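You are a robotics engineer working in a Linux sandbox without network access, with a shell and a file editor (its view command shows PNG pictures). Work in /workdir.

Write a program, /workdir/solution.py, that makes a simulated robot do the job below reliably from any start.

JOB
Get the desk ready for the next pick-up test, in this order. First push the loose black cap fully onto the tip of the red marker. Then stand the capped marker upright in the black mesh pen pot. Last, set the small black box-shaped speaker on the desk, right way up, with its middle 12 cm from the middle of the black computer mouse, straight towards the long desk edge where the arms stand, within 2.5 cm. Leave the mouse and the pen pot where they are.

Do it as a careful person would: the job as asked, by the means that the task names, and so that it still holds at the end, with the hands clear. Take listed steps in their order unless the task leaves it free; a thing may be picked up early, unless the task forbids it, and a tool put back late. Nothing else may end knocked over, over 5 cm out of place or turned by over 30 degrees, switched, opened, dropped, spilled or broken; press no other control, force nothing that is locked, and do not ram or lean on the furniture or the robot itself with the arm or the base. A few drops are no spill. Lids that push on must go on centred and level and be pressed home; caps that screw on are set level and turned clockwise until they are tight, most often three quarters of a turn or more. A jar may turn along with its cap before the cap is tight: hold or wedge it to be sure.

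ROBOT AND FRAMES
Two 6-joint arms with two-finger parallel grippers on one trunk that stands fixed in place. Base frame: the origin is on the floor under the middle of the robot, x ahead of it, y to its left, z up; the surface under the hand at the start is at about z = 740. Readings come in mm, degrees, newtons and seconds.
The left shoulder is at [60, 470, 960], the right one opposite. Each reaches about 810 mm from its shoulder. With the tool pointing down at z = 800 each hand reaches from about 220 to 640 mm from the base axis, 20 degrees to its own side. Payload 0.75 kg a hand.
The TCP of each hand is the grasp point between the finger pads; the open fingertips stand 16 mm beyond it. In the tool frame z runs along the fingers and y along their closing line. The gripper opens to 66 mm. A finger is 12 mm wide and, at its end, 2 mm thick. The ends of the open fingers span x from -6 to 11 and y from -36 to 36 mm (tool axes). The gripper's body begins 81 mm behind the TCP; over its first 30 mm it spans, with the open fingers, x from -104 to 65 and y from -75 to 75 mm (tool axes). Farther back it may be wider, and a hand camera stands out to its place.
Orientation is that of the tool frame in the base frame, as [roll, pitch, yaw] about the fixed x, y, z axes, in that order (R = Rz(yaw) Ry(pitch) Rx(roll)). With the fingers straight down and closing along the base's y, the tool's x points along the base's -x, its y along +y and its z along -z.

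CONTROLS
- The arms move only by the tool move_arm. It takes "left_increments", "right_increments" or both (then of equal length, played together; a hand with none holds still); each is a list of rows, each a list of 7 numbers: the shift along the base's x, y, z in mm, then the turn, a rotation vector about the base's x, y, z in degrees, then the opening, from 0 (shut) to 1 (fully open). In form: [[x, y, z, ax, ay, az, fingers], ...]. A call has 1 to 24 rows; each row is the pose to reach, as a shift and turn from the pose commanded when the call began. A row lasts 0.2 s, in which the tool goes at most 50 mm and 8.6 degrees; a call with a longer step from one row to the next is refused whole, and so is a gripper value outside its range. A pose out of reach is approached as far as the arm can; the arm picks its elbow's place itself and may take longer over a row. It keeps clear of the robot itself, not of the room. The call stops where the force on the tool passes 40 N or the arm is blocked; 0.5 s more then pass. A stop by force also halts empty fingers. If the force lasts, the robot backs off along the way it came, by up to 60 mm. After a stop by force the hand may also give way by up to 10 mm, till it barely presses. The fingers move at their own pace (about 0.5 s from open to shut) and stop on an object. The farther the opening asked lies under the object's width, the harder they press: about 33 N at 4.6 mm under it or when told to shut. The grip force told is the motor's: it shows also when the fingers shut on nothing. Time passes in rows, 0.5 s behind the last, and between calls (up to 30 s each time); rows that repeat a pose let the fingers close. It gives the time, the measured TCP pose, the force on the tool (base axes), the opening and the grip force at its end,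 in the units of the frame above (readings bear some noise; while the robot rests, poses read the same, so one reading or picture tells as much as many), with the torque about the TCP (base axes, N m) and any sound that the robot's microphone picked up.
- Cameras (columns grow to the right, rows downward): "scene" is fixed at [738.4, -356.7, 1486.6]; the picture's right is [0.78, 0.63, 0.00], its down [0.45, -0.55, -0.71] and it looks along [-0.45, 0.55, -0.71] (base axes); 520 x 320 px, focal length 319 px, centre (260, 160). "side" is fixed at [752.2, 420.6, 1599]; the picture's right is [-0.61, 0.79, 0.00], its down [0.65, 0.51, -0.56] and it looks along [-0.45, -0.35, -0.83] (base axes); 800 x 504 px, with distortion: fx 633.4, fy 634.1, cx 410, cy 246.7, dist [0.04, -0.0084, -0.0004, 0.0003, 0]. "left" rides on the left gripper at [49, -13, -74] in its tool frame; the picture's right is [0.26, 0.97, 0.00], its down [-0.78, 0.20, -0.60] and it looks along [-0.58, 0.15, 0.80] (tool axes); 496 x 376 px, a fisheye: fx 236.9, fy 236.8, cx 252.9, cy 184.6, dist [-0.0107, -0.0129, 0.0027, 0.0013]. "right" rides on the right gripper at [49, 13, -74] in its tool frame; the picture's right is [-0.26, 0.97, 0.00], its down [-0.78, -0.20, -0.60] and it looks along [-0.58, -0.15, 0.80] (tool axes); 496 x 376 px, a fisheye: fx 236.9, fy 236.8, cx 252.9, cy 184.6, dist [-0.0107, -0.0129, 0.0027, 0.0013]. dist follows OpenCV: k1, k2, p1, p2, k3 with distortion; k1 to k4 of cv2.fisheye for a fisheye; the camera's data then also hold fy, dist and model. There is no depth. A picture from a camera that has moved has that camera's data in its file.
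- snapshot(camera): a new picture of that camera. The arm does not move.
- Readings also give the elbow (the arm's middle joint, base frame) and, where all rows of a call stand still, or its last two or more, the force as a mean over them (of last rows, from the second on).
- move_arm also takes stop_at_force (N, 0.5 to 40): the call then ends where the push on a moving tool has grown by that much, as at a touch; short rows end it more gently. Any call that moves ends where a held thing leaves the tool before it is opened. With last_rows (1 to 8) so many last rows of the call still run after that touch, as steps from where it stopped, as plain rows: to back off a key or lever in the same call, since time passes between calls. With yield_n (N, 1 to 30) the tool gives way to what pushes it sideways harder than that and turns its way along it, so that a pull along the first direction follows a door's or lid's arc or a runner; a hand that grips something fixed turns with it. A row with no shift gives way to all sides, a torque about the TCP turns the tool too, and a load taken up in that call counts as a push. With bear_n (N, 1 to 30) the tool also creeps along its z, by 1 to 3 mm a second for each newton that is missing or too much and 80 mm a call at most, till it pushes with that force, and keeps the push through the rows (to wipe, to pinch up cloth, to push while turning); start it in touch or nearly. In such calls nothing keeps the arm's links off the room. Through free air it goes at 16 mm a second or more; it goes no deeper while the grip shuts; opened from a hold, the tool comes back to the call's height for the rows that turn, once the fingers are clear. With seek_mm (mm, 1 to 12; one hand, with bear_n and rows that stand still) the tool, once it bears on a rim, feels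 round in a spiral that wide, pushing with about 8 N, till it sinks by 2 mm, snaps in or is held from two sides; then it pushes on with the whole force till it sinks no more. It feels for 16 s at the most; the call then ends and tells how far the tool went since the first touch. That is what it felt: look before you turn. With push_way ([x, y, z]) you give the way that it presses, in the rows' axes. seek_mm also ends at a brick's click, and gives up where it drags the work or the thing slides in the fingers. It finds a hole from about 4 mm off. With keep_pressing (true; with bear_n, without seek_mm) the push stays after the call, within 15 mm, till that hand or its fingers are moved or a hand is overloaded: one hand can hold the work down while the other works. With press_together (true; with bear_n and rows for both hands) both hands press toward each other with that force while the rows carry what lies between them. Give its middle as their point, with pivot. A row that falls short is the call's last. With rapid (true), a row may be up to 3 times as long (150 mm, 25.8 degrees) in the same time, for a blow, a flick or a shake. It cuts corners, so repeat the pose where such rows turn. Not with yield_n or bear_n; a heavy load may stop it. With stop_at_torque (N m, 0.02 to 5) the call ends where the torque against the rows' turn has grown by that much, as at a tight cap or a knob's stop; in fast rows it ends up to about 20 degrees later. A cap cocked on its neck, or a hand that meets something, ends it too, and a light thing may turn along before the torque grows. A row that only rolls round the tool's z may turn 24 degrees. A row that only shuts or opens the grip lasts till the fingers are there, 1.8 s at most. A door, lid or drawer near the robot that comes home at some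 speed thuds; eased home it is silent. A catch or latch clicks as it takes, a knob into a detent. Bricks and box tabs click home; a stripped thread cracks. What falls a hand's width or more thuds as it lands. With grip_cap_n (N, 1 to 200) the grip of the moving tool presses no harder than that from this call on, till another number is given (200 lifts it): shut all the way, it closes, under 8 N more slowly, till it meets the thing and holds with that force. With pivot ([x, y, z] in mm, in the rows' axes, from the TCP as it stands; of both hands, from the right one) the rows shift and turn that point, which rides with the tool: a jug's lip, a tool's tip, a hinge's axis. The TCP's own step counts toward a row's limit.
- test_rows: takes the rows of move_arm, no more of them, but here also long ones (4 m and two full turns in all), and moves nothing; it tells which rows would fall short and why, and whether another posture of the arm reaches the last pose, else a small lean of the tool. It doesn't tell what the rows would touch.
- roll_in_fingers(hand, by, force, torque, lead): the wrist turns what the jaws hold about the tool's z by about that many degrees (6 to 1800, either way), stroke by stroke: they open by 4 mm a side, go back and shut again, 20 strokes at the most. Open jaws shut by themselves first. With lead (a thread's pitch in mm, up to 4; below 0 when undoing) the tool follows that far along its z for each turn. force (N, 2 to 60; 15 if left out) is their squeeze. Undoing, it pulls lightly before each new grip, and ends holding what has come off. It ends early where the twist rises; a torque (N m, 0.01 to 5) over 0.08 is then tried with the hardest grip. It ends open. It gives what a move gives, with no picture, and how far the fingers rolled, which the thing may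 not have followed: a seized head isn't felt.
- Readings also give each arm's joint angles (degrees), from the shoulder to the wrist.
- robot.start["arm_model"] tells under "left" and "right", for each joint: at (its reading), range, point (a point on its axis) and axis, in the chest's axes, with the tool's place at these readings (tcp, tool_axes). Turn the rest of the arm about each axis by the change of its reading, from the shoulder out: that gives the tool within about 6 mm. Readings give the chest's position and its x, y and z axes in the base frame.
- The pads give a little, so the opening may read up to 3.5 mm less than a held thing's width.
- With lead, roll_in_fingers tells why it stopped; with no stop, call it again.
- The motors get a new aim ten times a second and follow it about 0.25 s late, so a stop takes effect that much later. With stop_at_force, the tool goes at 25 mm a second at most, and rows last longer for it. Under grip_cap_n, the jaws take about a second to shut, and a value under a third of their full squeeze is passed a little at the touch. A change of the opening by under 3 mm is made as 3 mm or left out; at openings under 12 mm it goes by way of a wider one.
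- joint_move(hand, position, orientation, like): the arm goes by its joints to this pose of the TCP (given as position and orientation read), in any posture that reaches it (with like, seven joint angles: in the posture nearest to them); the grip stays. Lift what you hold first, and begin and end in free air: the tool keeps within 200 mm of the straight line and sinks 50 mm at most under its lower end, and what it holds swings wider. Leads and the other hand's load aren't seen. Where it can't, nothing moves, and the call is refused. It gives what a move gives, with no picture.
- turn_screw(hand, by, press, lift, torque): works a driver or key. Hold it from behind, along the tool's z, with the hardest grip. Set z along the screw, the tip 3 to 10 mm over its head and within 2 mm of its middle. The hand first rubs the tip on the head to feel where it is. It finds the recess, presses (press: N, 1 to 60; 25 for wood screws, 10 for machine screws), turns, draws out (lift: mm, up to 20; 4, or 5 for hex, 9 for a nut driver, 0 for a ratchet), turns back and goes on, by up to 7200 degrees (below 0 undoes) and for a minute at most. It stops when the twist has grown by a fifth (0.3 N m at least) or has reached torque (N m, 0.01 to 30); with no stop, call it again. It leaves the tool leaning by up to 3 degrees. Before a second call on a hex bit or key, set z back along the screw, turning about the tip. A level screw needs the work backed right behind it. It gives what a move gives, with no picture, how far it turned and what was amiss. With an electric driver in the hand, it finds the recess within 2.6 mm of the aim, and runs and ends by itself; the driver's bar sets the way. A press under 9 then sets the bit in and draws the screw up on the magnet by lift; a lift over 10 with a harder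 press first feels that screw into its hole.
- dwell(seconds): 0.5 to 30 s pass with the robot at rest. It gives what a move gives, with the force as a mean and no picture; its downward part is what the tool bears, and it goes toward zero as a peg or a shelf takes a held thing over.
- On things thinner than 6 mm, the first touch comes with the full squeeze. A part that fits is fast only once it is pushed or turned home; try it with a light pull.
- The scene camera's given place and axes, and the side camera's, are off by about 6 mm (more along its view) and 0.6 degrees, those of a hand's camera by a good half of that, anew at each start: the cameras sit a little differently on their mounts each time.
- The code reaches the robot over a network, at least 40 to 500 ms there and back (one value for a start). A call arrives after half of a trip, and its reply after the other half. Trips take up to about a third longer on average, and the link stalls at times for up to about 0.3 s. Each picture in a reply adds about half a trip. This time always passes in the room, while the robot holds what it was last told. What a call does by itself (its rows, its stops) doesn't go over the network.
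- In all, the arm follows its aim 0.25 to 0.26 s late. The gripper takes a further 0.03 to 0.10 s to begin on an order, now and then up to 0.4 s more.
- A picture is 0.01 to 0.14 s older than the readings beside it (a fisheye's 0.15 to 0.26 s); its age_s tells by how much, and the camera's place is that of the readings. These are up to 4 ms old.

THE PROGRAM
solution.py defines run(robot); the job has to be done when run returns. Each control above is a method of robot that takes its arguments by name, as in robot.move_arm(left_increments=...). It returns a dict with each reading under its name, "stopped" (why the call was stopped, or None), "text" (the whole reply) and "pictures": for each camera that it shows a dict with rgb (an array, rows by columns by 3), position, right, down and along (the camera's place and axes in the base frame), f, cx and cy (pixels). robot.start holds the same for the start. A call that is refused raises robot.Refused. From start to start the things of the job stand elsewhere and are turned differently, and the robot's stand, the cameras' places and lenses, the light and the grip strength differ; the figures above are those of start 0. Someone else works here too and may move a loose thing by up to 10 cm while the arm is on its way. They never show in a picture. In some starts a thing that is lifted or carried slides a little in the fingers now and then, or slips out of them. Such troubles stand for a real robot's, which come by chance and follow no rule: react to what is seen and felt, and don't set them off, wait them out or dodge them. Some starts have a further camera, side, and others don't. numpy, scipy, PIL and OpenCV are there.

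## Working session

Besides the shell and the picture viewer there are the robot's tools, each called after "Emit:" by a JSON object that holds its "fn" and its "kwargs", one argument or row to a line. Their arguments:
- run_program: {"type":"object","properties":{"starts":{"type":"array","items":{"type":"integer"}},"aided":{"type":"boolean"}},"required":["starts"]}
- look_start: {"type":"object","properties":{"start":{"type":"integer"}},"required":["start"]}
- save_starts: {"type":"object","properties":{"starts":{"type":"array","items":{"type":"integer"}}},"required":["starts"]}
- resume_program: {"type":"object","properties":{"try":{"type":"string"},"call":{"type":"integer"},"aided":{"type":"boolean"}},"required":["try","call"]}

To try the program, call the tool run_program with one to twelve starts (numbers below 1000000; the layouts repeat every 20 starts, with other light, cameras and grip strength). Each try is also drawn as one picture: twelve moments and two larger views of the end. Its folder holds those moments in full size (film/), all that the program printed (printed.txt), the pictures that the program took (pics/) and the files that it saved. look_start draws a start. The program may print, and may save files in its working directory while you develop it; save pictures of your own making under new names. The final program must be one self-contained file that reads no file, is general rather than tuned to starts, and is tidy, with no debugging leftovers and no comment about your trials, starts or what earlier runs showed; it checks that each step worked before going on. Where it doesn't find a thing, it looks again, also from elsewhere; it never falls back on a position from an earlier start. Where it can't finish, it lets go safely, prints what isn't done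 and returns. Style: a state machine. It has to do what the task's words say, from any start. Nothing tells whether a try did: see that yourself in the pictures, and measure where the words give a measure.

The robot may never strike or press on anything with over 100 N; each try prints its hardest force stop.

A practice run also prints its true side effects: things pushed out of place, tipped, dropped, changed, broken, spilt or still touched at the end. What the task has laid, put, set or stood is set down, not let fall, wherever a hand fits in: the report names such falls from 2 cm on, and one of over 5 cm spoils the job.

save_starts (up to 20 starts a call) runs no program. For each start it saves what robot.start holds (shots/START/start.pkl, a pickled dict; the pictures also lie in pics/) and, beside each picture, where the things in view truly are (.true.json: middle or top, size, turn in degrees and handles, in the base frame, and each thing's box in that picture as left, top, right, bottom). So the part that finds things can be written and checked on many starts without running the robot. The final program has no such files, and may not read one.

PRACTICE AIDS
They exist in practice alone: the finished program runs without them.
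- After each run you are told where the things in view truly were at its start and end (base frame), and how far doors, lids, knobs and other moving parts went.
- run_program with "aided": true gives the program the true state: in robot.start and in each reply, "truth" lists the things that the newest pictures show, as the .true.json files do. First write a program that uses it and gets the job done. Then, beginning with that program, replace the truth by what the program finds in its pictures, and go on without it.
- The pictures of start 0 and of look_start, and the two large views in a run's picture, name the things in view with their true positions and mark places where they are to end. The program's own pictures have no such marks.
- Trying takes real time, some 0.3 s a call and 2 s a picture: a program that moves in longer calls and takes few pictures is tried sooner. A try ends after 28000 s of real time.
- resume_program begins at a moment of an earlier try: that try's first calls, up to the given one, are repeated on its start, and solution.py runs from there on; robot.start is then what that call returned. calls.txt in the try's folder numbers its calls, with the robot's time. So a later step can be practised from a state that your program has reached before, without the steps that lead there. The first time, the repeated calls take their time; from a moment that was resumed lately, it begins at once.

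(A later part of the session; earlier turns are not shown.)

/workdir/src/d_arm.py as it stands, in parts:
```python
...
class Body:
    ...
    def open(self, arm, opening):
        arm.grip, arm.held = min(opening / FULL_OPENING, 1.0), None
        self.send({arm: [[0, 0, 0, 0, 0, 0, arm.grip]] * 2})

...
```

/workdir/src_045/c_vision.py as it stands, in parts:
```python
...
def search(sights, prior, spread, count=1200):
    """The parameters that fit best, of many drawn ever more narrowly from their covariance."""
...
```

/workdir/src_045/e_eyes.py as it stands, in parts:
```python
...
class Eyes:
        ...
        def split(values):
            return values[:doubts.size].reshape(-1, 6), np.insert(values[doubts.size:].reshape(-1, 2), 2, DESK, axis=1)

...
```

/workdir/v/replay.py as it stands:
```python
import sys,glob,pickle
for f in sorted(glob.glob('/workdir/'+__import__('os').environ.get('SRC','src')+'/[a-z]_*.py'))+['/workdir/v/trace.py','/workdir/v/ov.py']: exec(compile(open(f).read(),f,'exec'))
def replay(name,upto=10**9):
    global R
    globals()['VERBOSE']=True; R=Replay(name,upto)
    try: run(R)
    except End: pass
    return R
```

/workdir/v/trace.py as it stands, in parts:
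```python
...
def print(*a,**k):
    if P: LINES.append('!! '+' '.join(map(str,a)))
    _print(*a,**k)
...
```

```bash
cd /workdir && cat src/a_head.py src/b_shapes.py src/g_join.py
```

```text
"""Cap the red marker, stand it in the pen pot and set the speaker down before the mouse.

Lengths are in mm, angles in degrees and forces in N, in the base frame unless said otherwise.
"""
from collections import Counter
from copy import copy
from dataclasses import dataclass, field, replace

import cv2
import numpy as np
from scipy.ndimage import map_coordinates
from scipy.optimize import least_squares
from scipy.spatial.transform import Rotation

DESK = 740.0
WORK_AREA = np.array([[200.0, -400.0], [800.0, 460.0]])
X, Y, Z = np.eye(3)


# ---------------------------------------------------------------- geometry

def norm(v):
    return np.linalg.norm(v, axis=-1)


def unit(v):
    v = np.asarray(v, float)
    return v / (norm(v)[..., None] + 1e-12)


def dot(a, b):
    return (a * b).sum(-1)


def turn(vector):
    """Rotation matrices of rotation vectors."""
    vector = np.asarray(vector, float)
    matrices = Rotation.from_rotvec(vector.reshape(-1, 3), degrees=True).as_matrix()
    return matrices.reshape(vector.shape + (3,))


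def about(axis, angle):
    return turn(np.asarray(angle, float)[..., None] * axis)


def turn_vector(matrix):
    return Rotation.from_matrix(matrix).as_rotvec(degrees=True)


def apply(matrix, vector):
    return (matrix @ np.asarray(vector, float)[..., None])[..., 0]


def inverse(matrix):
    return np.swapaxes(matrix, -1, -2)


def frame(x, y):
    """Axes with the given x and with y as near to the given one as it can be."""
    x, y = np.broadcast_arrays(unit(x), y)
    y = unit(y - x * dot(x, y)[..., None])
    return np.stack([x, y, np.cross(x, y)], -1)


def grid(*ranges):
    return np.stack(np.meshgrid(*ranges, indexing='ij'), -1).reshape(-1, len(ranges)).astype(float)


def wrap(angle, period=360):
    return (angle + period / 2) % period - period / 2


# ---------------------------------------------------------------- shapes
# An outline is what an eye sees of a shape's rim: points, outward normals and the colour inside.

BLACK, RED = 0, 1
MARKER_LENGTH, CAP_LENGTH, CAP_DEPTH = 126.0, 50.0, 38.0
POT_RADIUS, POT_HEIGHT = 40.0, 98.0


def ring(radius, count=24):
    angles = np.linspace(0, 2 * np.pi, count, endpoint=False)
    return radius * np.stack([np.cos(angles), np.sin(angles)], -1)


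def disc_x(x, radius):
    return np.insert(ring(radius), 0, x, axis=1)


def disc_z(z, radius):
    return np.insert(ring(radius, 36), 2, z, axis=1)


def hull_outline(corners, eye, count, colour=BLACK):
    """Outline of a convex body."""
    middle = corners.mean(0)
    axes = frame(middle - eye, [0.31, 0.83, 0.47])
    seen = (corners - eye) @ axes
    flat = 100 * seen[:, 1:] / seen[:, :1]
    order = cv2.convexHull(flat.astype(np.float32), returnPoints=False)[:, 0]
    order = np.append(order, order[0])
    lengths = np.append(0, np.cumsum(norm(np.diff(flat[order], axis=0))))
    along = (np.arange(count) + 0.5) * lengths[-1] / count
    side = np.searchsorted(lengths, along) - 1
    tangents = corners[order[side + 1]] - corners[order[side]]
    points = corners[order[side]] + tangents * ((along - lengths[side]) / np.diff(lengths)[side])[:, None]
    normals = unit(np.cross(tangents, points - eye))
    return points, normals * np.sign(dot(normals, points - middle))[:, None], np.full(count, colour)


def joined(*outlines):
    return tuple(np.concatenate(part) for part in zip(*outlines))


def only(outline, keep):
    return tuple(part[keep(outline[0])] for part in outline)


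def marker_outline(eye):
    """The red parts of the marker; its tip is at the origin and points along x."""
    across = unit(np.cross(X, eye))
    facing = np.cross(across, X)
    back = np.r_[3:37:3, 41:57:3, 91:121:3].astype(float)
    radius = np.interp(back, [0, 9, 10, 19, 37.9, 38, 88, 121], [0.7, 2.0, 2.4, 4.2, 4.7, 6, 6, 4.8])
    parts = [(-back[:, None] * X + side * radius[:, None] * across, np.tile(side * across, (len(back), 1)))
             for side in (-1, 1)]
    angles = np.radians([55, 72, 90, 108, 125])[:, None]
    for x, size, outward in ((0, 0.5, 1), (-58, 6, -1), (-87.5, 6, 1), (-121.5, 4.8, -1)):
        points = x * X + size * (np.cos(angles) * across + np.sin(angles) * facing)
        parts.append((points, np.tile(outward * X, (len(points), 1))))
    points, normals = joined(*parts)
    return points, normals, np.full(len(points), RED)


CAP_CORNERS = np.vstack([disc_x(0, 6.5), disc_x(-47, 6.5), disc_x(-CAP_LENGTH, 4.8)])


def cap_outline(eye):
    """The cap; its mouth is at the origin and opens along x, and its closed end bears a red disc."""
    points, normals, colours = hull_outline(CAP_CORNERS, eye, 56)
    if unit(eye + CAP_LENGTH * X)[0] < -0.3 and norm(eye) < 400:
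        colours[points[:, 0] < 0.3 - CAP_LENGTH] = RED
    return points, normals, colours


def capped_outline(eye):
    """The marker with the cap on, in the marker's axes."""
    points, normals, colours = cap_outline((eye + CAP_DEPTH * X) * [-1, -1, 1])
    cap = points * [-1, -1, 1] - CAP_DEPTH * X, normals * [-1, -1, 1], colours
    return joined(only(marker_outline(eye), lambda p: p[:, 0] < -CAP_DEPTH),
                  only(cap, lambda p: p[:, 0] > 2 - CAP_DEPTH))


def mouse_corners():
    sections = [(-53, 6, 10), (-48, 17, 19), (-38, 26, 29), (-22, 31, 37), (-5, 31, 39), (15, 30, 36),
                (35, 28, 29), (47, 23, 22), (53, 14, 17)]
    arch = [(1, 0.05), (1, 0.35), (0.85, 0.68), (0.5, 0.92), (0.15, 1)]
    return np.array([(x, side * width * a, height * b)
                     for x, width, height in sections for a, b in arch for side in (-1, 1)])


MOUSE_CORNERS = mouse_corners()


def mouse_outline(eye):
    return hull_outline(MOUSE_CORNERS, eye, 60)


def pot_outline(eye):
    return joined(hull_outline(np.vstack([disc_z(0, 39.5), disc_z(4, 39.5)]), eye, 44),
                  hull_outline(disc_z(POT_HEIGHT - 1.5, POT_RADIUS), eye, 36))


def finger_outline(eye):
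    """The edges of the fully open fingers, in the tool's axes."""
    edges = [((7.4, 34, 16.8), (15.5, 50, -22), 16, X), ((7.4, 32.7, 16.8), (-2.3, 32.7, 16.8), 5, Z),
             ((-2.3, 32.7, 16.8), (-18.9, 37, -35), 14, -X)]
    parts = []
    for mirror in ([1, 1, 1], [1, -1, 1]):
        for start, end, count, outward in edges:
            points = np.linspace(start, end, count + 2)[1:-1] * mirror
            normals = unit(np.cross(points[-1] - points[0], points - eye))
            parts.append((points, normals * np.sign(normals @ outward)[:, None], np.full(count, BLACK)))
    return joined(*parts)


@dataclass(frozen=True, eq=False)
class Shape:
    """A thing in one way of resting on the desk."""
    name: str
    outline: object
    size: tuple                 # length along its heading, width, height
    rounding: float             # of its corners, seen from above
    period: float               # it looks the same after this turn; 0 if it is round
    least: float                # score that a sighting needs
    probe: tuple                # a point on it that has the colour below
    colour: int = BLACK
    origin: tuple = (0, 0, 0)   # of its outline, from the desk under its middle
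    axes: np.ndarray = field(default_factory=lambda: np.eye(3))
    dome: float = 0             # rounding of its upper edges
    front: np.ndarray = None    # the way that the speaker's cone or the cap's red end faces

    def pose(self, base, heading):
        rest = about(Z, heading)
        return rest @ self.axes, base + apply(rest, self.origin)

    def widened(self, margin):
        return replace(self, size=np.add(self.size, (2 * margin, 2 * margin, 0)), rounding=self.rounding + margin)


def speaker_shape(size, least, front=None):
    corners = grid([-0.5, 0.5], [-0.5, 0.5], [0, 1]) * np.subtract(size, 1)
    return Shape('speaker', lambda eye: hull_outline(corners, eye, 48), size, 2, 180, least, corners[-1] - 4,
                 front=front)


MARKER = Shape('marker', marker_outline, (126, 12, 12), 6, 360, 0.38, (20, 0, 6), RED, (63, 0, 6))
CAPPED = Shape('marker', capped_outline, (138, 13, 13), 6, 360, 0.38, (-45, 0, 6), RED, (57, 0, 6))
CAP = Shape('cap', cap_outline, (14, 14, 50), 7, 0, 0.42, (0, 0, 20), axes=frame(-Z, Y))
FALLEN_CAP = Shape('cap', cap_outline, (50, 14, 14), 6, 360, 0.5, (0, 0, 6), origin=(25, 0, 6.5), front=-X)
MOUSE = Shape('mouse', mouse_outline, (106, 62, 39), 22, 360, 0.46, (0, 24, 10), dome=22)
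SPEAKER = speaker_shape((46, 35, 20), 0.42, Z)
OVERTURNED = speaker_shape((46, 35, 20), 0.42, -Z)
ON_SIDE = speaker_shape((46, 20, 35), 0.5)      # the cone of these two is taken to face along their -y
ON_END = speaker_shape((35, 20, 46), 0.5)
POT = Shape('pot', pot_outline, (80, 80, POT_HEIGHT), 40, 0, 0.27, (0, 0, 3))
FULL_POT = replace(POT, size=(90, 90, 142), rounding=45)


@dataclass(eq=False)
class Thing:
    """A shape at a place on the desk, with its score and the camera's skew where it was seen."""
    shape: Shape
    base: np.ndarray
    heading: float
    score: float = 1.0
    skew: np.ndarray = field(default_factory=lambda: np.zeros(3))

    @property
    def xy(self):
        return self.base[:2]

    def pose(self):
        return self.shape.pose(self.base, self.heading)

    def near(self, other, distance, angle):
        return (self.shape is other.shape and norm(self.xy - other.xy) < distance
                and abs(wrap(self.heading - other.heading, self.shape.period or 1)) < angle)

    def distance(self, points):
        """From points to the rounded box that holds the thing."""
        size, rounding, dome = np.array(self.shape.size), self.shape.rounding, self.shape.dome
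        local = (points - np.append(self.xy, DESK)) @ about(Z, self.heading)
        beside = norm(np.maximum(abs(local[..., :2]) - size[:2] / 2 + rounding, 0)) - rounding + dome
        above = local[..., 2] - size[2] + dome
        within = np.minimum(np.maximum(beside, above), 0)
        return np.hypot(np.maximum(beside, 0), np.maximum(above, 0)) + within - dome


# ---------------------------------------------------------------- capping

class Join:
    """Guides the cap onto the marker, with each hand's camera watching both parts.

    It keeps 19 values with their covariance: how the marker and the cap sit in their fingers (5 each),
    how far the cap's hand is from where it is read (3), and how each hand is skewed (3 each).
    """
    DOUBT = np.r_[Held.DOUBT, Held.DOUBT, [7] * 3, [2.5] * 6]
    DRIFT = np.r_[[0.5, 0.05, 0.3, 0.4, 0.1] * 2, [0.7] * 3, [0.3] * 6]

    def __init__(self, body, eyes, holder, capper):
        self.body, self.eyes, self.hands = body, eyes, (holder, capper)
        self.holds = [holder.held, capper.held]
        self.values, self.spread = np.zeros(19), np.diag(self.DOUBT ** 2)
        body.rest()
        dark = eyes.view(holder.name).maps[BLACK]       # before the cap comes: what might be taken for it
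        self.light_behind = cv2.dilate(dark, np.ones((5, 5))) < 0.5

    def hand(self, k, values):
        """True axes and position of the marker's hand (0) or the cap's (1)."""
        arm = self.hands[k]
        return turn(values[..., 13 + 3 * k:16 + 3 * k]) @ arm.axes, arm.position + k * values[..., 10:13]

    def in_fingers(self, k, values):
        return self.holds[k].moved(values[..., 5 * k:5 * k + 5])

    def part(self, k, values):
        """True axes and origin of the marker (0) or the cap (1)."""
        (axes, position), (held_axes, origin) = self.hand(k, values), self.in_fingers(k, values)
        return axes @ held_axes, position + apply(axes, origin)

    def seen_from(self, k, values, axes, origin):
        """Where a true pose appears to be from one of the hands."""
        hand_axes, position = self.hand(k, values)
        return self.hands[k].carried(inverse(hand_axes) @ axes, apply(inverse(hand_axes), origin - position))

    def offset(self):
        """Where the mouth is from the tip, in the marker's axes."""
        axes, tip = self.part(0, self.values)
        return (self.part(1, self.values)[1] - tip) @ axes

    def tilt(self):
        """The turn that would set the cap along the marker."""
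        return np.degrees(np.cross(self.part(0, self.values)[0][:, 0], self.part(1, self.values)[0][:, 0]))

    def sights(self):
        """The marker and the cap from their own hands, then from the other's."""
        gap = self.offset()[0]

        def bare_marker(eye):
            shadow = 7 * max(eye[0] - gap, 0) / norm(eye[1:])
            return only(marker_outline(eye), lambda p: p[:, 0] < gap - shadow - 1.5)

        def bare_cap(eye):
            """Without the part of the mouth's rim that the marker's neck covers."""
            depth = 4 - gap if eye[0] > 0 else -1
            neck = np.interp(depth, [-1, 0, 20], [0, 2.5, 6])
            return only(cap_outline(eye), lambda p: (p[:, 0] < -0.5) | (abs(p @ unit(np.cross(X, eye))) >= neck))

        views = []
        for k, arm in enumerate(self.hands):
            other = self.hands[1 - k]
            centres, radii = other.spheres(loaded=False)
            axes, position = self.hand(1 - k, self.values)
            centres = position + (centres - other.position) @ other.axes @ axes.T
            views.append(self.eyes.view(arm.name, masked=[arm], loaded=False))
            views[k].hide(self.seen_from(k, self.values, axes, centres)[1], radii + 2)
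        for_cap = copy(views[0])
        for_cap.open = for_cap.open * self.light_behind
        return [Sight(view, (bare_marker, bare_cap)[part],
                      lambda v, k=k, part=part: self.seen_from(k, v, *self.part(part, v)))
                for view, k, part in ((views[0], 0, 0), (views[1], 1, 1), (views[1], 1, 0), (for_cap, 0, 1))]

    def look(self):
        """Update the values from a picture of each hand's camera; gives how well each sight fits."""
        self.body.rest()
        sights, reaches = self.sights(), (2.5, 2, 1.5, 1, 0.8)
        best = fit(sights, self.values, self.spread + np.diag(self.DRIFT ** 2), None, reaches)
        scores = np.array([sight.score(best[0], 1.2) for sight in sights])
        for widening in (1, 2.2):
            prior = fresh = self.values, np.diag((self.DOUBT * np.repeat([1, widening, 1], [10, 3, 6])) ** 2)
            for count in (2, 3, 4):
                first = search(sights[:count], fresh[0], fresh[1] + 0.05 * np.diag(self.DOUBT ** 2), 500)
                fresh = fit(sights[:count], *prior, first, reaches)
            fresh_scores = np.array([sight.score(fresh[0], 1.2) for sight in sights])
            if fresh_scores.sum() > scores.sum() + 0.12:
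                best, scores = fresh, fresh_scores
            if scores[2] > 0.3:
                break
        self.values, self.spread = best
        return scores

    def aim(self, gap, shift=np.zeros(3)):
        """The pose, as read, in which the cap's hand holds the mouth on the marker's line at a gap."""
        capper, twist = self.hands[1], turn(self.tilt())
        axes, tip = self.part(0, self.values)
        hand_axes, position = self.hand(1, self.values)
        goal = tip + axes @ (gap * X + shift) - twist @ (self.part(1, self.values)[1] - position)
        return capper.position + goal - position, capper.axes @ hand_axes.T @ twist @ hand_axes

    def move_to(self, gap, within):
        """Move the mouth to a gap and look; gives whether the pictures show the parts well enough for that gap."""
        self.body.reach(self.hands[1], *self.aim(gap), within, 8, self.in_fingers(1, self.values)[1])
        scores = self.look()
        return min(scores[:3]) > 0.22 and (gap > 0 or scores[3] > 0.1)

    def close_in(self, gap, miss, tilt):
        """Move the mouth to a gap, and correct it till the pictures show it that well in line."""
        for attempt in range(5):
            if not self.move_to(gap, max(0.5 * miss, 1.2)):
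                raise Trouble('the hand cameras have lost sight of the cap or the marker')
            error = self.offset() - gap * X
            if abs(error[0]) < 3.5 and norm(error[1:]) < miss + 0.4 * attempt and norm(self.tilt()) < tilt + attempt:
                return
        raise Trouble('the cap does not come into line with the marker')

    def squeeze(self, joints, force):
        """Tell both arms as far past these postures as makes them push the parts together with a force."""
        axes, tip = self.part(0, self.values)
        self.body.command({arm: np.linspace(arm.command, q + arm.sag + arm.lean_for(way * force * axes[:, 0], tip), 5)
                           [[1, 2, 3, 4, 4]] for arm, q, way in zip(self.hands, joints, (1, -1))})

    def stroke(self, gaps, shift=np.zeros(3)):
        """Move the cap along the marker's line, with shoulder and elbow at rest, which would stick and jerk."""
        capper, mouth = self.hands[1], self.in_fingers(1, self.values)[1]
        capper.slack[1:3] *= 0.3
        self.body.follow(capper, [capper.solve_lightly(*self.aim(gap, shift), mouth) for gap in gaps], free=False)

    def slide_on(self, random):
        """Bring the cap over the tip, and dab lightly here and there till it passes the step on the marker's neck."""
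        if not any(self.move_to(gap, 3) for gap in (24, 12, 1)):
            raise Trouble('the hand cameras do not show both the cap and the marker')
        if norm(self.offset()[1:]) > 0.5 * self.offset()[0]:
            self.close_in(18, 6, 6)
        for stage in ((11, 3, 4), (2, 1.8, 3)):
            self.close_in(*stage)
        for _ in range(5):
            self.close_in(-8, 1.8, 2.5)
            shift = np.zeros(3)
            for attempt in range(6):
                trial = np.append(0, random.normal(0, 0.4 if attempt else 0, 2))
                self.stroke((-7, -7, -7, -9, -11, -13, -15, -17, -19), shift + trial)
                if self.offset()[0] < -16.5:
                    self.stroke((-21, -24, -27), shift)
                    if self.offset()[0] < -21:
                        return
                if norm(self.tilt()) > 5 or norm(self.offset()[1:]) > 4:
                    break
                shift[1:] -= 0.3 * (self.offset() - trial)[1:]
            self.stroke((-12, -7, -7))
        raise Trouble('the cap catches on the marker')

    def press(self):
        """Push the cap home, harder and harder till it snaps on."""
        holder, capper = self.hands
        joints = holder.joints, capper.solve(*self.aim(-CAP_DEPTH))
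        self.body.heard = ''
        for force in (5, 12, 18, 23, 27, 31, 35):
            self.squeeze(joints, force)
            if 'snap' in self.body.heard or self.offset()[0] < -3 - CAP_DEPTH or norm(self.offset()[1:]) > 6:
                break
        joints = holder.joints, capper.joints
        self.squeeze(joints, 8)
        self.squeeze(joints, 0)
        self.spread = self.spread + np.diag((3 * self.DRIFT) ** 2)
        self.look()
        short = self.offset() + CAP_DEPTH * X
        if short[0] > (4 if 'snap' in self.body.heard else 0.5) or norm(short[1:]) > 4:
            raise Trouble('the cap has not gone home')

    def catch(self):
        """Take hold again of a cap that has slipped out of the fingers and hangs on the tip."""
        capper, gap, axes = self.hands[1], self.offset()[0], self.holds[1].axes
        self.holds[1] = Held(CAP, axes, PAD + 10 * Z + 0.6 * CAP_LENGTH * axes[:, 0])
        self.values[5:10] = 0
        self.body.open(capper, 30)
        self.body.reach(capper, *self.aim(gap), step=8)
        self.body.shut(capper)
        if capper.opening > CAP.size[1] - 5:
            capper.held = self.holds[1]

    def draw_apart(self):
        """Draw the cap straight off the tip."""
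        holder, capper = self.hands
        if holder.held and not capper.held and self.offset()[0] < -6:
            self.catch()
        if holder.held and capper.held:
            way = max(FIRST_GAP - self.offset()[0], 0) * self.part(0, self.values)[0][:, 0]
            self.body.glide(capper, capper.position + way, capper.axes, step=10)
```

```bash
cd /workdir && SRC=src_045 python3 v/raw.py 045_start87 56 78; cat v/raw.py | head -40; cat v/trace.py
```

```text
56 r 2 [466.1  18.8 752.1] q [  53.6   69.8   32.3  -11.7   66.9 -119.4] lag [ 0.2 -1.7  4.  -0.7 -4.5  1.3] F [-19.9, -28.2, 5.4] 29.9
57 r 2 [468.1  24.  761. ] q [  53.6   70.4   29.5  -11.1   68.3 -119.2] lag [-0.2 -2.3  5.2 -0.5 -5.6  0.9] F [-21.6, -29.3, 4.3] 29.9
58 r 2 [466.   21.3 752.2] q [  53.6   70.3   31.2  -11.1   67.2 -119.6] lag [-0.3 -2.2  5.2 -0.5 -5.1  0.9] F [18.6, 28.2, 3.8] 29.8
59 r 2 [468.   20.2 759.7] q [  53.5   70.1   30.2  -11.1   68.6 -119.4] lag [-0.2 -2.   4.5 -0.5 -5.2  1. ] F [-21.6, -29.4, 4.6] 29.9
60 r 2 [468.   19.7 759.7] q [  53.4   70.1   30.1  -11.1   68.8 -119.4] lag [-0.2 -2.   4.6 -0.5 -5.4  0.9] F [-17.0, -22.9, 2.8] 19.0
61 r 5 [468.6  19.5 751.9] q [  53.5   69.1   33.8  -12.    65.  -119.3] lag [ 0.1 -1.4  3.5  0.  -3.8  0.9] F [21.8, 26.6, 3.0] 18.5
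62 r 5 [465.9  21.5 752.5] q [  53.7   69.3   33.3  -11.3   65.6 -119.2] lag [-0.  -1.1  4.  -0.3 -4.4  0.9] F [3.5, 5.1, 2.9] 19.0
63 r 5 [466.9  22.2 752.3] q [  53.7   69.3   33.4  -11.5   65.  -119.1] lag [-0.3 -0.6  3.7 -0.2 -4.2  0.8] F [5.5, 8.6, 8.0] 18.7
64 r 5 [467.9  22.4 754.1] q [  53.5   68.8   34.   -11.2   64.5 -119.1] lag [0. 0. 0. 0. 0. 0.] F [12.2, 16.0, -0.9] 19.0 STOP
65 r 7 [468.3  23.1 786.5] q [  53.6   67.4   30.5  -10.9   70.  -120.2] lag [-0.  -3.2  2.7  0.2 -1.4  0.2] F [19.7, 27.3, -6.3] 19.0
70 l 9 [327.3 238.8 989.3] q [-40.8   1.1 102.4  -0.1  77.7  -0.2] lag [-0.8  0.6 -0.5  1.1 -0.6 -0.8] F [-10.4, 8.9, -3.7] 66.0
75 r 24 [469.2  13.6 796.4] q [  52.8   64.3   34.6  -10.2   69.7 -114.4] lag [0. 0. 0. 0. 0. 0.] F [5.8, 5.7, 4.1] 66.0 STOP
# raw.py RUN FROM TO: readings and commanded pose per call, without replay
exec(open('v/replay.py').read())
L=pickle.load(open(glob.glob(f'runs/{sys.argv[1]}*')[0]+'/log.pkl','rb')); a,b=map(int,sys.argv[2:4])
arms=[Arm(h,L[0][2]) for h in('left','right')]; cmd={m:(m.position,m.axes) for m in arms}
for i,(n,k,r) in enumerate(L[:b+1]):
    if n!='move_arm': continue
    for m in arms:
        m.read(r); rows=k.get(m.name+'_increments')
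        if rows:
            x=np.array(rows[-1]); cmd[m]=cmd[m][0]+x[:3],turn(x[3:6])@cmd[m][1]
            note=[str(v)[-60:] for q,v in r.items() if 'reach' in q or 'leant' in q]+['STOP']*bool(r['stopped'])
            if note: cmd[m]=m.position,m.axes
            if i>=a: _print(i,m.name[0],len(rows),m.position,'q',m.joints,'lag',m.solve(*cmd[m])-m.joints,'F',m.force,m.opening,*note)


# ================= dev harness
import pickle, time, traceback
np.set_printoptions(precision=1, suppress=True, linewidth=200)
TN={'marker':'red marker','cap':'red marker cap','mouse':'computer mouse','speaker':'small speaker','pot':'pen pot'}
def pack(r):
    r=dict(r)
    if r.get('pictures'): r['pictures']={k:{**p,'rgb':None} for k,p in r['pictures'].items()}
    r.pop('text',0)
    return r
class Proxy:
    def __init__(s,r): s.r=r; s.start=r.start; s.Refused=r.Refused; s.log=[('start',{},pack(r.start))]; s.T={}; s.last=r.start; s.note(r.start)
    def note(s,r):
        for t in r.get('truth') or []: s.T[t['name']]=t
    def call(s,n,k):
        r=getattr(s.r,n)(**k); s.log.append((n,k,pack(r))); s.note(r)
        if n!='snapshot':
            s.last=r
            if r.get('heard'): say('   heard',r['heard'])
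            if r.get('stopped'): say('   STOPPED',r['stopped'])
        return r
    def move_arm(s,**k): return s.call('move_arm',k)
    def snapshot(s,**k): return s.call('snapshot',k)
P=None
LINES=[]
def say(*a):
    line=f'[{len(P.log)-1} {P.last["t"]:.0f}s] '+' '.join(map(str,a)); LINES.append(line)
    if VERBOSE and not QUIET: _print(line)
_print=print; VERBOSE=False
def print(*a,**k):
    if P: LINES.append('!! '+' '.join(map(str,a)))
    _print(*a,**k)
def vs(th):
    t=P.T.get(TN[th.shape.name]); s=f'{th.shape.name[:3]} {th.base[:2].round()} h{th.heading:.0f} s{th.score:.2f}'
    return s+(f' e{(th.xy-t["centre"][:2]).round()}' if t else '')
def hook(cls,name,after=None,before=None):
    f=getattr(cls,name)
    def g(self,*a,**k):
        if before: before(self,*a,**k)
        r=f(self,*a,**k)
        if after: after(self,r,*a,**k)
        return r
    g.__name__=name; setattr(cls,name,g)
def rel():
    m,c=P.T.get('red marker'),P.T.get('red marker cap')
    return f'true d {norm(np.array(m["centre"])-c["centre"])-88:.0f}' if m and c else ''
for n in 'survey turn_speaker pass_on cap_marker stand_marker place_speaker recover give_up'.split(): hook(Job,n,before=lambda s,n=n:say('==',n))
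hook(Job,'take',before=lambda s,r:say('== take',r.name,r.arm.name,f'{r.cost:.1f}',r.grips.pitches,[t.name for t in r.takers or []]))
def vs2(th):
    t=P.T.get(TN[th.shape.name]); return f'{th.shape.name[:3]} {th.score:.2f} e{norm(th.xy-t["centre"][:2]):.0f}' if t else vs(th)
hook(Eyes,'survey',lambda s,r,*a:say('   seen',' | '.join((vs if len(P.log)<2 else vs2)(t) for t in r.values())))
hook(Eyes,'close_look',lambda s,r,*a,**k:say('   close',vs(r)+f' z{r.base[2]-DESK:.0f} skew {r.skew}' if r else None))
hook(Eyes,'in_fingers',lambda s,r,a,h,g:say('   in_fingers',[(round(float(x),2),v) for x,v in r]))
def sname(s): return [k for k,v in globals().items() if v is s and k.isupper()][0]
def _facing(s,r,t):
    T=P.T.get(TN[t.shape.name],{})
    if r.shape is not SPEAKER or T.get('tilt'): say('   facing',sname(r.shape),round(r.heading),'true',T.get('yaw'),T.get('tilt'))
hook(Eyes,'facing',_facing)
hook(Eyes,'red_in',lambda s,r,*a:say('   red_in',r))
hook(Body,'touch_down',lambda s,r,a,p,x:say(f'   touch {r-p[2]:.1f}',P.last[a.name+'_wrist_force']))
hook(Body,'shut',lambda s,r,a,*f:say('   shut',a.name,a.opening,P.last[a.name+'_grip_force']))
hook(Join,'look',lambda s,r,*a,**k:say('   look',' '.join(f'{x:.2f}' for x in r),'off',s.offset(),f't{norm(s.tilt()):.1f}',rel(),'dp',s.values[10:13],'sk',s.values[13:]))
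hook(Join,'squeeze',lambda s,r,j,f:say('   squeeze',f,np.array(s.offset()),[round(float(norm(np.array(P.last[a.name+'_wrist_force']))),0) for a in s.hands]))
hook(Join,'stroke',lambda s,r,g,*a:say('   stroke',g[-1],s.offset(),P.last[s.hands[1].name+'_wrist_force']))
import glob
class End(BaseException): pass
class Replay:
    replay=1
    class Refused(Exception): pass
    def __init__(s,name,upto=10**9):
        d=glob.glob(f'/workdir/runs/{name}*')[0]; s.files={c:sorted(glob.glob(f'{d}/pics/*_{c}.png'),key=lambda f:int(f.split('/')[-1].split('_')[0])) for c in('left','right','scene','side')}
        s.log=pickle.load(open(d+'/log.pkl','rb')); s.start=s.unpack(s.log[0][2]); s.i=0; s.upto=upto; s.rgb={}
    def unpack(s,r):
        r=dict(r)
        if r.get('pictures'): r['pictures']={k:{**p,'rgb':cv2.imread(s.files[k].pop(0))[...,::-1].copy()} for k,p in r['pictures'].items()}
        return r
    def next(s,n):
        s.i+=1
        if s.i>=len(s.log) or s.i>s.upto: raise End
        if s.log[s.i][0]!=n: print('DIVERGED at',s.i); raise End
        r=s.unpack(s.log[s.i][2])
        for k,p in (r.get('pictures') or {}).items(): s.rgb[k]=p['rgb']
        return r
    def move_arm(s,**k): return s.next('move_arm')
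    def snapshot(s,**k): return s.next('snapshot')
class Resumed:
    def __init__(s,robot,name,n): s.robot=robot; s.old=Replay(name); s.n=n; s.start=s.old.start; s.Refused=robot.Refused
    def call(s,n,k):
        global QUIET
        QUIET=s.old.i<s.n-1
        return s.old.next(n) if s.old.i<s.n else getattr(s.robot,n)(**k)
    def move_arm(s,**k): return s.call('move_arm',k)
    def snapshot(s,**k): return s.call('snapshot',k)
RESUME=None; QUIET=False
def run(robot):
    global P,JOB
    if RESUME:
        key=lambda r:np.r_[r['left_position'],r['right_position']]
        robot=Resumed(robot,*(RESUME if isinstance(RESUME,tuple) else min(RESUME,key=lambda e:norm(key(Replay(e[0]).log[e[1]][2])-key(robot.start)))))
    P=Proxy(robot)
    try:
        JOB=Job(P); JOB.run(); print(len(P.log),'calls, picks',JOB.picks,'pecks',sum('stroke -19' in l for l in LINES))
    except Exception: print(traceback.format_exc()[-420:] if "done" not in traceback.format_exc()[-9:] else "done")
    finally:
        if type(robot).__name__!='Replay': pickle.dump(P.log,open('log.pkl','wb')); open('trace.txt','w').write('\n'.join(LINES)+'\n')
```

```bash
cd /workdir && cut -c1-200 runs/045_start87/trace.txt | head -50; SRC=src_045 python3 v/raw.py 045_start87 30 56
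```

```text
[0 0s]    seen mou [ 454. -129.] h2 s1.70 e[ 2. -6.] | pot [355. 288.] h0 s1.16 e[ 0. -6.] | spe [522. 138.] h23 s1.44 e[ 1. -5.] | mar [414.  -6.] h0 s1.84 e[ 1. -6.] | cap [500. -26.] h0 s0.94 e[ 0.
[0 0s] == take marker right 0.2 (28,) []
[5 9s]    seen mou 1.17 e8 | pot 1.05 e8 | spe 1.03 e7 | mar 1.43 e8 | cap 0.92 e7
[11 25s]    seen mou 0.89 e10 | pot 1.29 e11 | spe 1.46 e11 | mar 1.72 e10 | cap 0.95 e10
[11 25s]    close mar [422. -10.] h-4 s0.96 e[  9. -10.] z-5 skew [ 0.5 -8.   1.5]
[17 36s]    seen mou 1.08 e9 | pot 0.93 e11 | spe 0.96 e10 | mar 1.65 e10 | cap 0.60 e10
!! fetch_parts: moved meanwhile: marker
[17 36s] == recover
[18 42s] == survey
[22 42s]    seen mou 1.12 e9 | pot 0.93 e10 | spe 0.95 e10 | mar 1.68 e10 | cap 0.60 e10
[27 50s]    seen mou 1.13 e8 | pot 0.96 e8 | spe 1.90 e8 | mar 2.01 e8 | cap 0.93 e8
[33 63s]    seen mou 1.35 e5 | pot 1.01 e5 | spe 1.92 e5 | mar 1.25 e5 | cap 1.61 e5
[33 63s] == take marker right 3.4 (21,) []
[38 75s]    seen mou 1.34 e6 | pot 0.98 e7 | spe 1.42 e6 | mar 0.95 e6 | cap 0.54 e7
[44 89s]    seen mou 1.29 e8 | pot 0.72 e9 | spe 1.52 e8 | mar 1.71 e8 | cap 1.24 e8
[44 89s]    close mar [471.  24.] h-1 s0.98 e[ 8. -1.] z-3 skew [ 0.7 -7.7  1.9]
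[52 104s]    seen mou 0.90 e6 | pot 0.72 e8 | spe 1.46 e7 | mar 1.44 e8 | cap 1.06 e7
[52 104s]    close mar [466.  22.] h-1 s0.99 e[ 3. -3.] z-7 skew [ 1.4 -5.9  1.9]
[63 124s]    touch 2.5 [5.5, 8.6, 8.0]
[64 126s]    STOPPED stopped in row 4 (right hand): the force on the tool passed its limit at 40 N (the readings are from after the stop); the commanded pose is now the measured one
!! fetch_parts: stopped in row 4 (right hand): the force on the tool passed its limit at 40 N (the readings are from after the stop); the commanded pose is now the measured one
[64 126s] == recover
[65 128s] == survey
[69 128s]    seen mou 0.90 e6 | pot 0.73 e7 | spe 1.49 e6 | mar 0.98 e9 | cap 1.17 e6
[74 136s]    seen mou 0.89 e5 | pot 0.79 e6 | spe 1.99 e5 | mar 1.23 e6 | cap 1.11 e5
[75 144s]    STOPPED stopped in row 7 (right hand): the force on the tool passed its limit at 40 N (the readings are from after the stop); the commanded pose is now the measured one
!! survey: stopped in row 7 (right hand): the force on the tool passed its limit at 40 N (the readings are from after the stop); the commanded pose is now the measured one
[75 144s] == recover
[75 144s] == survey
[79 144s]    seen mou 0.76 e5 | pot 0.79 e6 | spe 2.00 e5 | mar 1.30 e6 | cap 1.13 e5
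[86 162s]    seen mou 1.35 e4 | pot 1.02 e5 | spe 2.00 e4 | mar 1.33 e5 | cap 1.30 e5
[86 162s] == take marker right 1.9 (28,) []
[91 174s]    seen mou 1.35 e4 | pot 0.97 e5 | spe 1.04 e5 | mar 0.97 e5 | cap 1.13 e5
[97 189s]    seen mou 1.30 e6 | pot 1.05 e8 | spe 1.52 e6 | mar 1.72 e6 | cap 1.14 e6
[97 189s]    close mar [473.  26.] h3 s0.98 e[ 9. -3.] z-3 skew [ 2.1 -7.6  2.5]
[103 201s]    seen mou 0.84 e8 | pot 0.90 e10 | spe 0.95 e8 | mar 1.24 e6 | cap 1.19 e7
[103 201s]    close mar [468.  25.] h3 s0.99 e[ 4. -4.] z-8 skew [ 2.8 -5.7  2.5]
[116 227s]    touch 1.2 [4.0, 5.9, 9.1]
[118 230s]    shut right 10.5 23.5
[119 233s] == take cap left 1.1 (-35,) []
[123 233s]    seen mou 0.84 e5 | pot 0.88 e6 | spe 1.45 e5 | cap 1.38 e5
[130 250s]    seen mou 0.84 e8 | pot 0.95 e8 | spe 1.00 e8
[135 260s]    seen mou 1.37 e4 | pot 0.43 e5 | spe 1.55 e4 | cap 1.30 e4
[135 260s]    close cap [500. -26.] h0 s0.97 e[ 0. -6.] z-1 skew [ 0.4 -0.3  0.4]
[140 266s]    seen mou 1.36 e3 | pot 0.41 e4 | spe 0.98 e3 | cap 1.29 e3
[140 266s]    close cap [498. -24.] h0 s0.97 e[-2. -4.] z-0 skew [0.8 0.4 0.2]
[145 279s]    shut left 11.9 23.4
[146 282s] == cap_marker
[147 282s]    in_fingers [(0.6, array([-1.5, -0.2, -0.1, -0.5, -0.2])), (0.59, array([-1.8, -0.1, -0.3, -1.4, -0.2]))]
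[148 282s]    in_fingers [(0.7, array([-0.4,  0.2,  0.3,  0.4,  0.2])), (0.7, array([-0.4,  0.2,  0.7,  1. ,  0.3]))]
34 l 9 [ 290.2  394.7 1009.8] q [-18.2 -22.  121.7   0.1  79.3   0.4] lag [-0.7 -0.2  1.   1.  -1.  -1. ] F [10.3, -5.4, 2.3] 66.0
39 r 24 [431.9 -12.6 913.8] q [  53.4   42.4   54.1   -7.7   70.7 -104. ] lag [ 0.4 -1.8  3.1 -0.9 -4.3  0.7] F [-13.5, -19.0, -5.1] 29.9
40 r 11 [424.1   6.4 841.5] q [  55.4   51.6   50.5   -9.    68.4 -120.8] lag [ 0.4 -0.   1.7 -0.8 -3.3  0.6] F [4.1, 5.2, 5.6] 29.9
45 r 21 [455.6  20.7 784.6] q [  53.9   65.6   34.1   -9.4   70.  -119.9] lag [-0.3 -1.9  4.4 -0.4 -4.9  0.5] F [-11.4, -16.1, 2.9] 29.9
46 r 5 [455.6  17.6 777. ] q [  53.5   65.    36.6   -8.7   68.  -120.2] lag [-0.3 -3.2  4.8 -0.4 -5.2  0.4] F [15.8, 21.7, -1.5] 29.9
47 r 5 [459.1  15.6 786.7] q [  53.3   63.7   37.5   -9.3   67.9 -120.4] lag [-0.2 -3.2  4.2 -0.5 -4.6  0.8] F [8.6, 11.1, -3.6] 29.9
48 r 2 [458.   20.1 792.6] q [  53.5   63.5   36.9   -8.9   68.  -120.1] lag [ 0.1 -3.   3.4 -0.3 -4.6  0.8] F [-9.5, -11.9, -4.9] 29.9
53 r 9 [465.3  24.7 779.3] q [  53.9   65.6   35.7  -11.5   65.4 -119. ] lag [-0.  -1.3  4.  -0.5 -4.8  0.9] F [-10.1, -15.5, 3.4] 29.9
54 r 2 [462.2  18.7 761.3] q [  53.7   67.3   35.5  -11.    66.  -118.7] lag [-0.2 -1.4  4.3 -0.5 -4.9  0.8] F [-5.4, -7.0, 4.2] 29.9
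55 r 5 [468.2  22.1 755.9] q [  53.5   69.7   31.9  -11.3   66.4 -119.5] lag [-0.2 -1.6  4.5 -0.7 -4.6  0.7] F [4.4, 7.4, 4.8] 29.9
56 r 2 [466.1  18.8 752.1] q [  53.6   69.8   32.3  -11.7   66.9 -119.4] lag [ 0.2 -1.7  4.  -0.7 -4.5  1.3] F [-19.9, -28.2, 5.4] 29.9
```

```bash
cd /workdir && grep -n "stroke\|look\|!!" runs/045_start91/trace.txt | cut -c1-150 | head -60
```

```text
24:[78 128s]    look 0.78 0.68 0.37 0.01 off [25.7  7.4 -3.9] t5.2 true d 26 dp [-2.6  4.5 -3.1] sk [ 1.1 -0.4 -0.1 -0.2  0.1 -0.9]
25:[83 131s]    look 0.79 0.72 0.55 0.31 off [11.8  1.  -1.8] t2.4 true d 11 dp [-1.5  6.8 -2.4] sk [ 0.7 -0.3  0.3  0.1  0.1 -1.2]
26:[87 134s]    look 0.80 0.74 0.65 0.44 off [ 2.2  0.8 -1. ] t0.5 true d 1 dp [-2.4  6.6 -2.9] sk [ 0.6 -0.4  0.4  0.   0.2 -1. ]
27:[93 138s]    look 0.70 0.76 0.61 0.53 off [-9.2  1.8 -0.7] t0.2 true d -9 dp [-3.2  6.7 -3.4] sk [ 0.5 -0.4  0.4 -0.2  0.2 -0.7]
28:[98 141s]    look 0.71 0.76 0.73 0.57 off [-8.5  1.2 -0. ] t0.8 true d -10 dp [-3.2  6.4 -3.3] sk [ 0.5 -0.3  0.4 -0.3  0.1 -0.7]
29:[99 144s]    stroke -19 [-14.2   0.2  -0.9] [0.2, 4.7, -1.5]
30:[100 147s]    stroke -19 [-13.8  -1.1  -2. ] [4.2, 2.6, -1.7]
31:[101 150s]    stroke -19 [-13.6  -1.9  -2. ] [5.2, 3.9, -1.2]
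32:[102 152s]    stroke -19 [-13.6  -1.4  -2.4] [-0.1, 7.5, 0.0]
33:[103 155s]    stroke -19 [-14.   -1.7  -1.5] [-4.8, 8.1, -0.3]
34:[104 157s]    stroke -19 [-14.3  -0.   -2. ] [6.6, 1.8, 0.0]
35:[105 159s]    stroke -7 [-7.7 -1.7 -2.7] [0.8, -2.2, -1.6]
36:[111 162s]    look 0.71 0.78 0.74 0.55 off [-8.4 -0.1 -0.4] t0.3 true d -8 dp [-3.1  6.5 -3.3] sk [ 0.5 -0.3  0.4 -0.2  0.1 -0.7]
37:[112 165s]    stroke -19 [-13.8  -0.2  -0.8] [-4.6, 6.8, -1.5]
38:[113 168s]    stroke -19 [-13.9  -0.1  -1.3] [-3.7, 6.8, -1.0]
39:[114 171s]    stroke -19 [-13.8  -1.2  -1.4] [-4.2, 9.3, -0.4]
40:[115 173s]    stroke -19 [-14.    0.8  -2.3] [-4.9, 7.3, 0.1]
41:[116 176s]    stroke -19 [-13.7  -0.8  -0.8] [1.0, 4.4, -0.5]
42:[117 178s]    stroke -19 [-13.6   0.    0.3] [0.4, 5.2, -1.4]
43:[118 180s]    stroke -7 [-7.7 -2.1 -1.3] [1.9, -2.3, -1.4]
44:[126 186s]    look 0.71 0.79 0.73 0.56 off [-8.7  0.4  0.4] t0.1 true d -10 dp [-3.1  6.4 -3.1] sk [ 0.5 -0.3  0.4 -0.3  0.1 -0.7]
45:[127 189s]    stroke -19 [-13.8  -0.7  -1.1] [3.1, 4.7, -0.5]
46:[128 191s]    stroke -19 [-14.   -0.4  -2.9] [0.4, 6.2, 0.1]
47:[129 194s]    stroke -19 [-14.   -1.5  -1.6] [-6.2, 10.4, -0.7]
48:[130 196s]    stroke -19 [-14.   -1.2  -1.6] [-5.8, 10.3, 0.7]
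49:[131 199s]    stroke -19 [-13.9  -0.8  -0.8] [4.5, 4.1, 0.5]
50:[132 202s]    stroke -19 [-13.8  -1.6  -0.9] [-5.6, 10.4, 1.0]
51:[133 203s]    stroke -7 [-8.5 -0.7 -2.5] [-5.5, 1.2, -1.2]
52:[138 206s]    look 0.71 0.80 0.76 0.54 off [-8.2  0.1  0.9] t0.4 true d -9 dp [-3.1  6.4 -3. ] sk [ 0.4 -0.3  0.4 -0.3  0.  -0.7]
53:[139 209s]    stroke -19 [-13.9  -0.3   0.6] [-5.0, 7.6, -1.1]
54:[140 211s]    stroke -19 [-14.2  -0.9  -1.5] [-4.1, 7.9, -0.9]
55:[141 214s]    stroke -19 [-14.   -0.9  -1.4] [-3.6, 9.4, -0.7]
56:[142 216s]    stroke -19 [-14.3  -0.2  -0.8] [0.1, 6.7, -0.1]
57:[143 219s]    stroke -19 [-14.1  -0.8  -2.7] [0.0, 7.1, -0.7]
58:[144 222s]    stroke -19 [-14.1  -1.9  -0.2] [-8.2, 11.0, -0.6]
59:[145 223s]    stroke -7 [-7.8 -1.9 -1.4] [-5.9, 1.8, -2.1]
60:[150 226s]    look 0.72 0.81 0.76 0.54 off [-8.5  0.7  0.3] t0.3 true d -9 dp [-3.3  6.5 -2.8] sk [ 0.4 -0.2  0.4 -0.4 -0.  -0.8]
61:[151 229s]    stroke -19 [-18.6   0.    0.4] [4.1, 0.2, -2.1]
62:[152 230s]    stroke -27 [-27.2   0.2   0.1] [2.0, 1.2, -2.5]
68:[159 237s]    look 0.50 0.67 0.82 0.41 off [-37.5   1.3  -0.3] t0.8 true d -38 dp [-3.6  6.4 -3.3] sk [ 0.3 -0.3  0.5 -0.4  0.  -0.7]
103:!! The desk is ready.
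104:!! 277 calls, picks ['marker', 'cap', 'speaker'] pecks 25
```

```bash
cd /workdir && cat > v/peck.py <<'E'
import glob,re,sys,numpy as np
rows=[]
for f in sorted(glob.glob('runs/0*/trace.txt')):
    if f.split('/')[1][:3]<sys.argv[1]: continue
    k=0
    for l in open(f):
        if ' look ' in l: k=0
        m=re.search(r'stroke -19 \[(.*?)\]',l)
        if m:
            v=np.array(m[1].split(),float); rows.append((k,*v,int(f.split('start')[1].split('/')[0]))); k+=1
R=np.array(rows); ok=R[:,1]<-16.5; lat=np.hypot(R[:,2],R[:,3])
for k in range(7):
    s=R[:,0]==k
    if s.any(): print(k,s.sum(),'ok %.2f'%ok[s].mean(),'lat ok %.2f  lat blocked %.2f'%(lat[s&ok].mean(),lat[s&~ok].mean()),'mean blocked',R[s&~ok][:,2:4].mean(0).round(2))
for a,b in((0,.5),(.5,.8),(.8,1.1),(1.1,1.5),(1.5,2),(2,9)):
    s=(lat>=a)&(lat<b); print(a,b,s.sum(),'%.2f'%ok[s].mean())
E
python3 v/peck.py 035; grep -h pecks runs/04[1-5]*/trace.txt | sed 's/.*pecks//' | sort -n | tr '\n' ' '
```

```text
0 71 ok 0.44 lat ok 0.57  lat blocked 1.95 mean blocked [-0.59  0.25]
1 40 ok 0.33 lat ok 0.85  lat blocked 1.98 mean blocked [-0.99 -0.19]
2 27 ok 0.30 lat ok 0.61  lat blocked 1.76 mean blocked [-0.32 -0.57]
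3 19 ok 0.32 lat ok 0.73  lat blocked 2.17 mean blocked [-0.68 -1.53]
4 11 ok 0.18 lat ok 1.81  lat blocked 1.70 mean blocked [-0.9  -0.73]
5 9 ok 0.11 lat ok 0.54  lat blocked 1.60 mean blocked [-0.26 -1.14]
0 0.5 23 0.87
0.5 0.8 28 0.86
0.8 1.1 21 0.38
1.1 1.5 28 0.25
1.5 2 20 0.10
2 9 57 0.00
 0  0  1  1  1  1  1  1  1  1  1  1  1  1  1  1  1  1  1  1  1  1  2  2  2  2  2  2  2  2  2  3  3  3  3  3  4  4  4  4  4  4  5  6  7  10  11  11  25 
```

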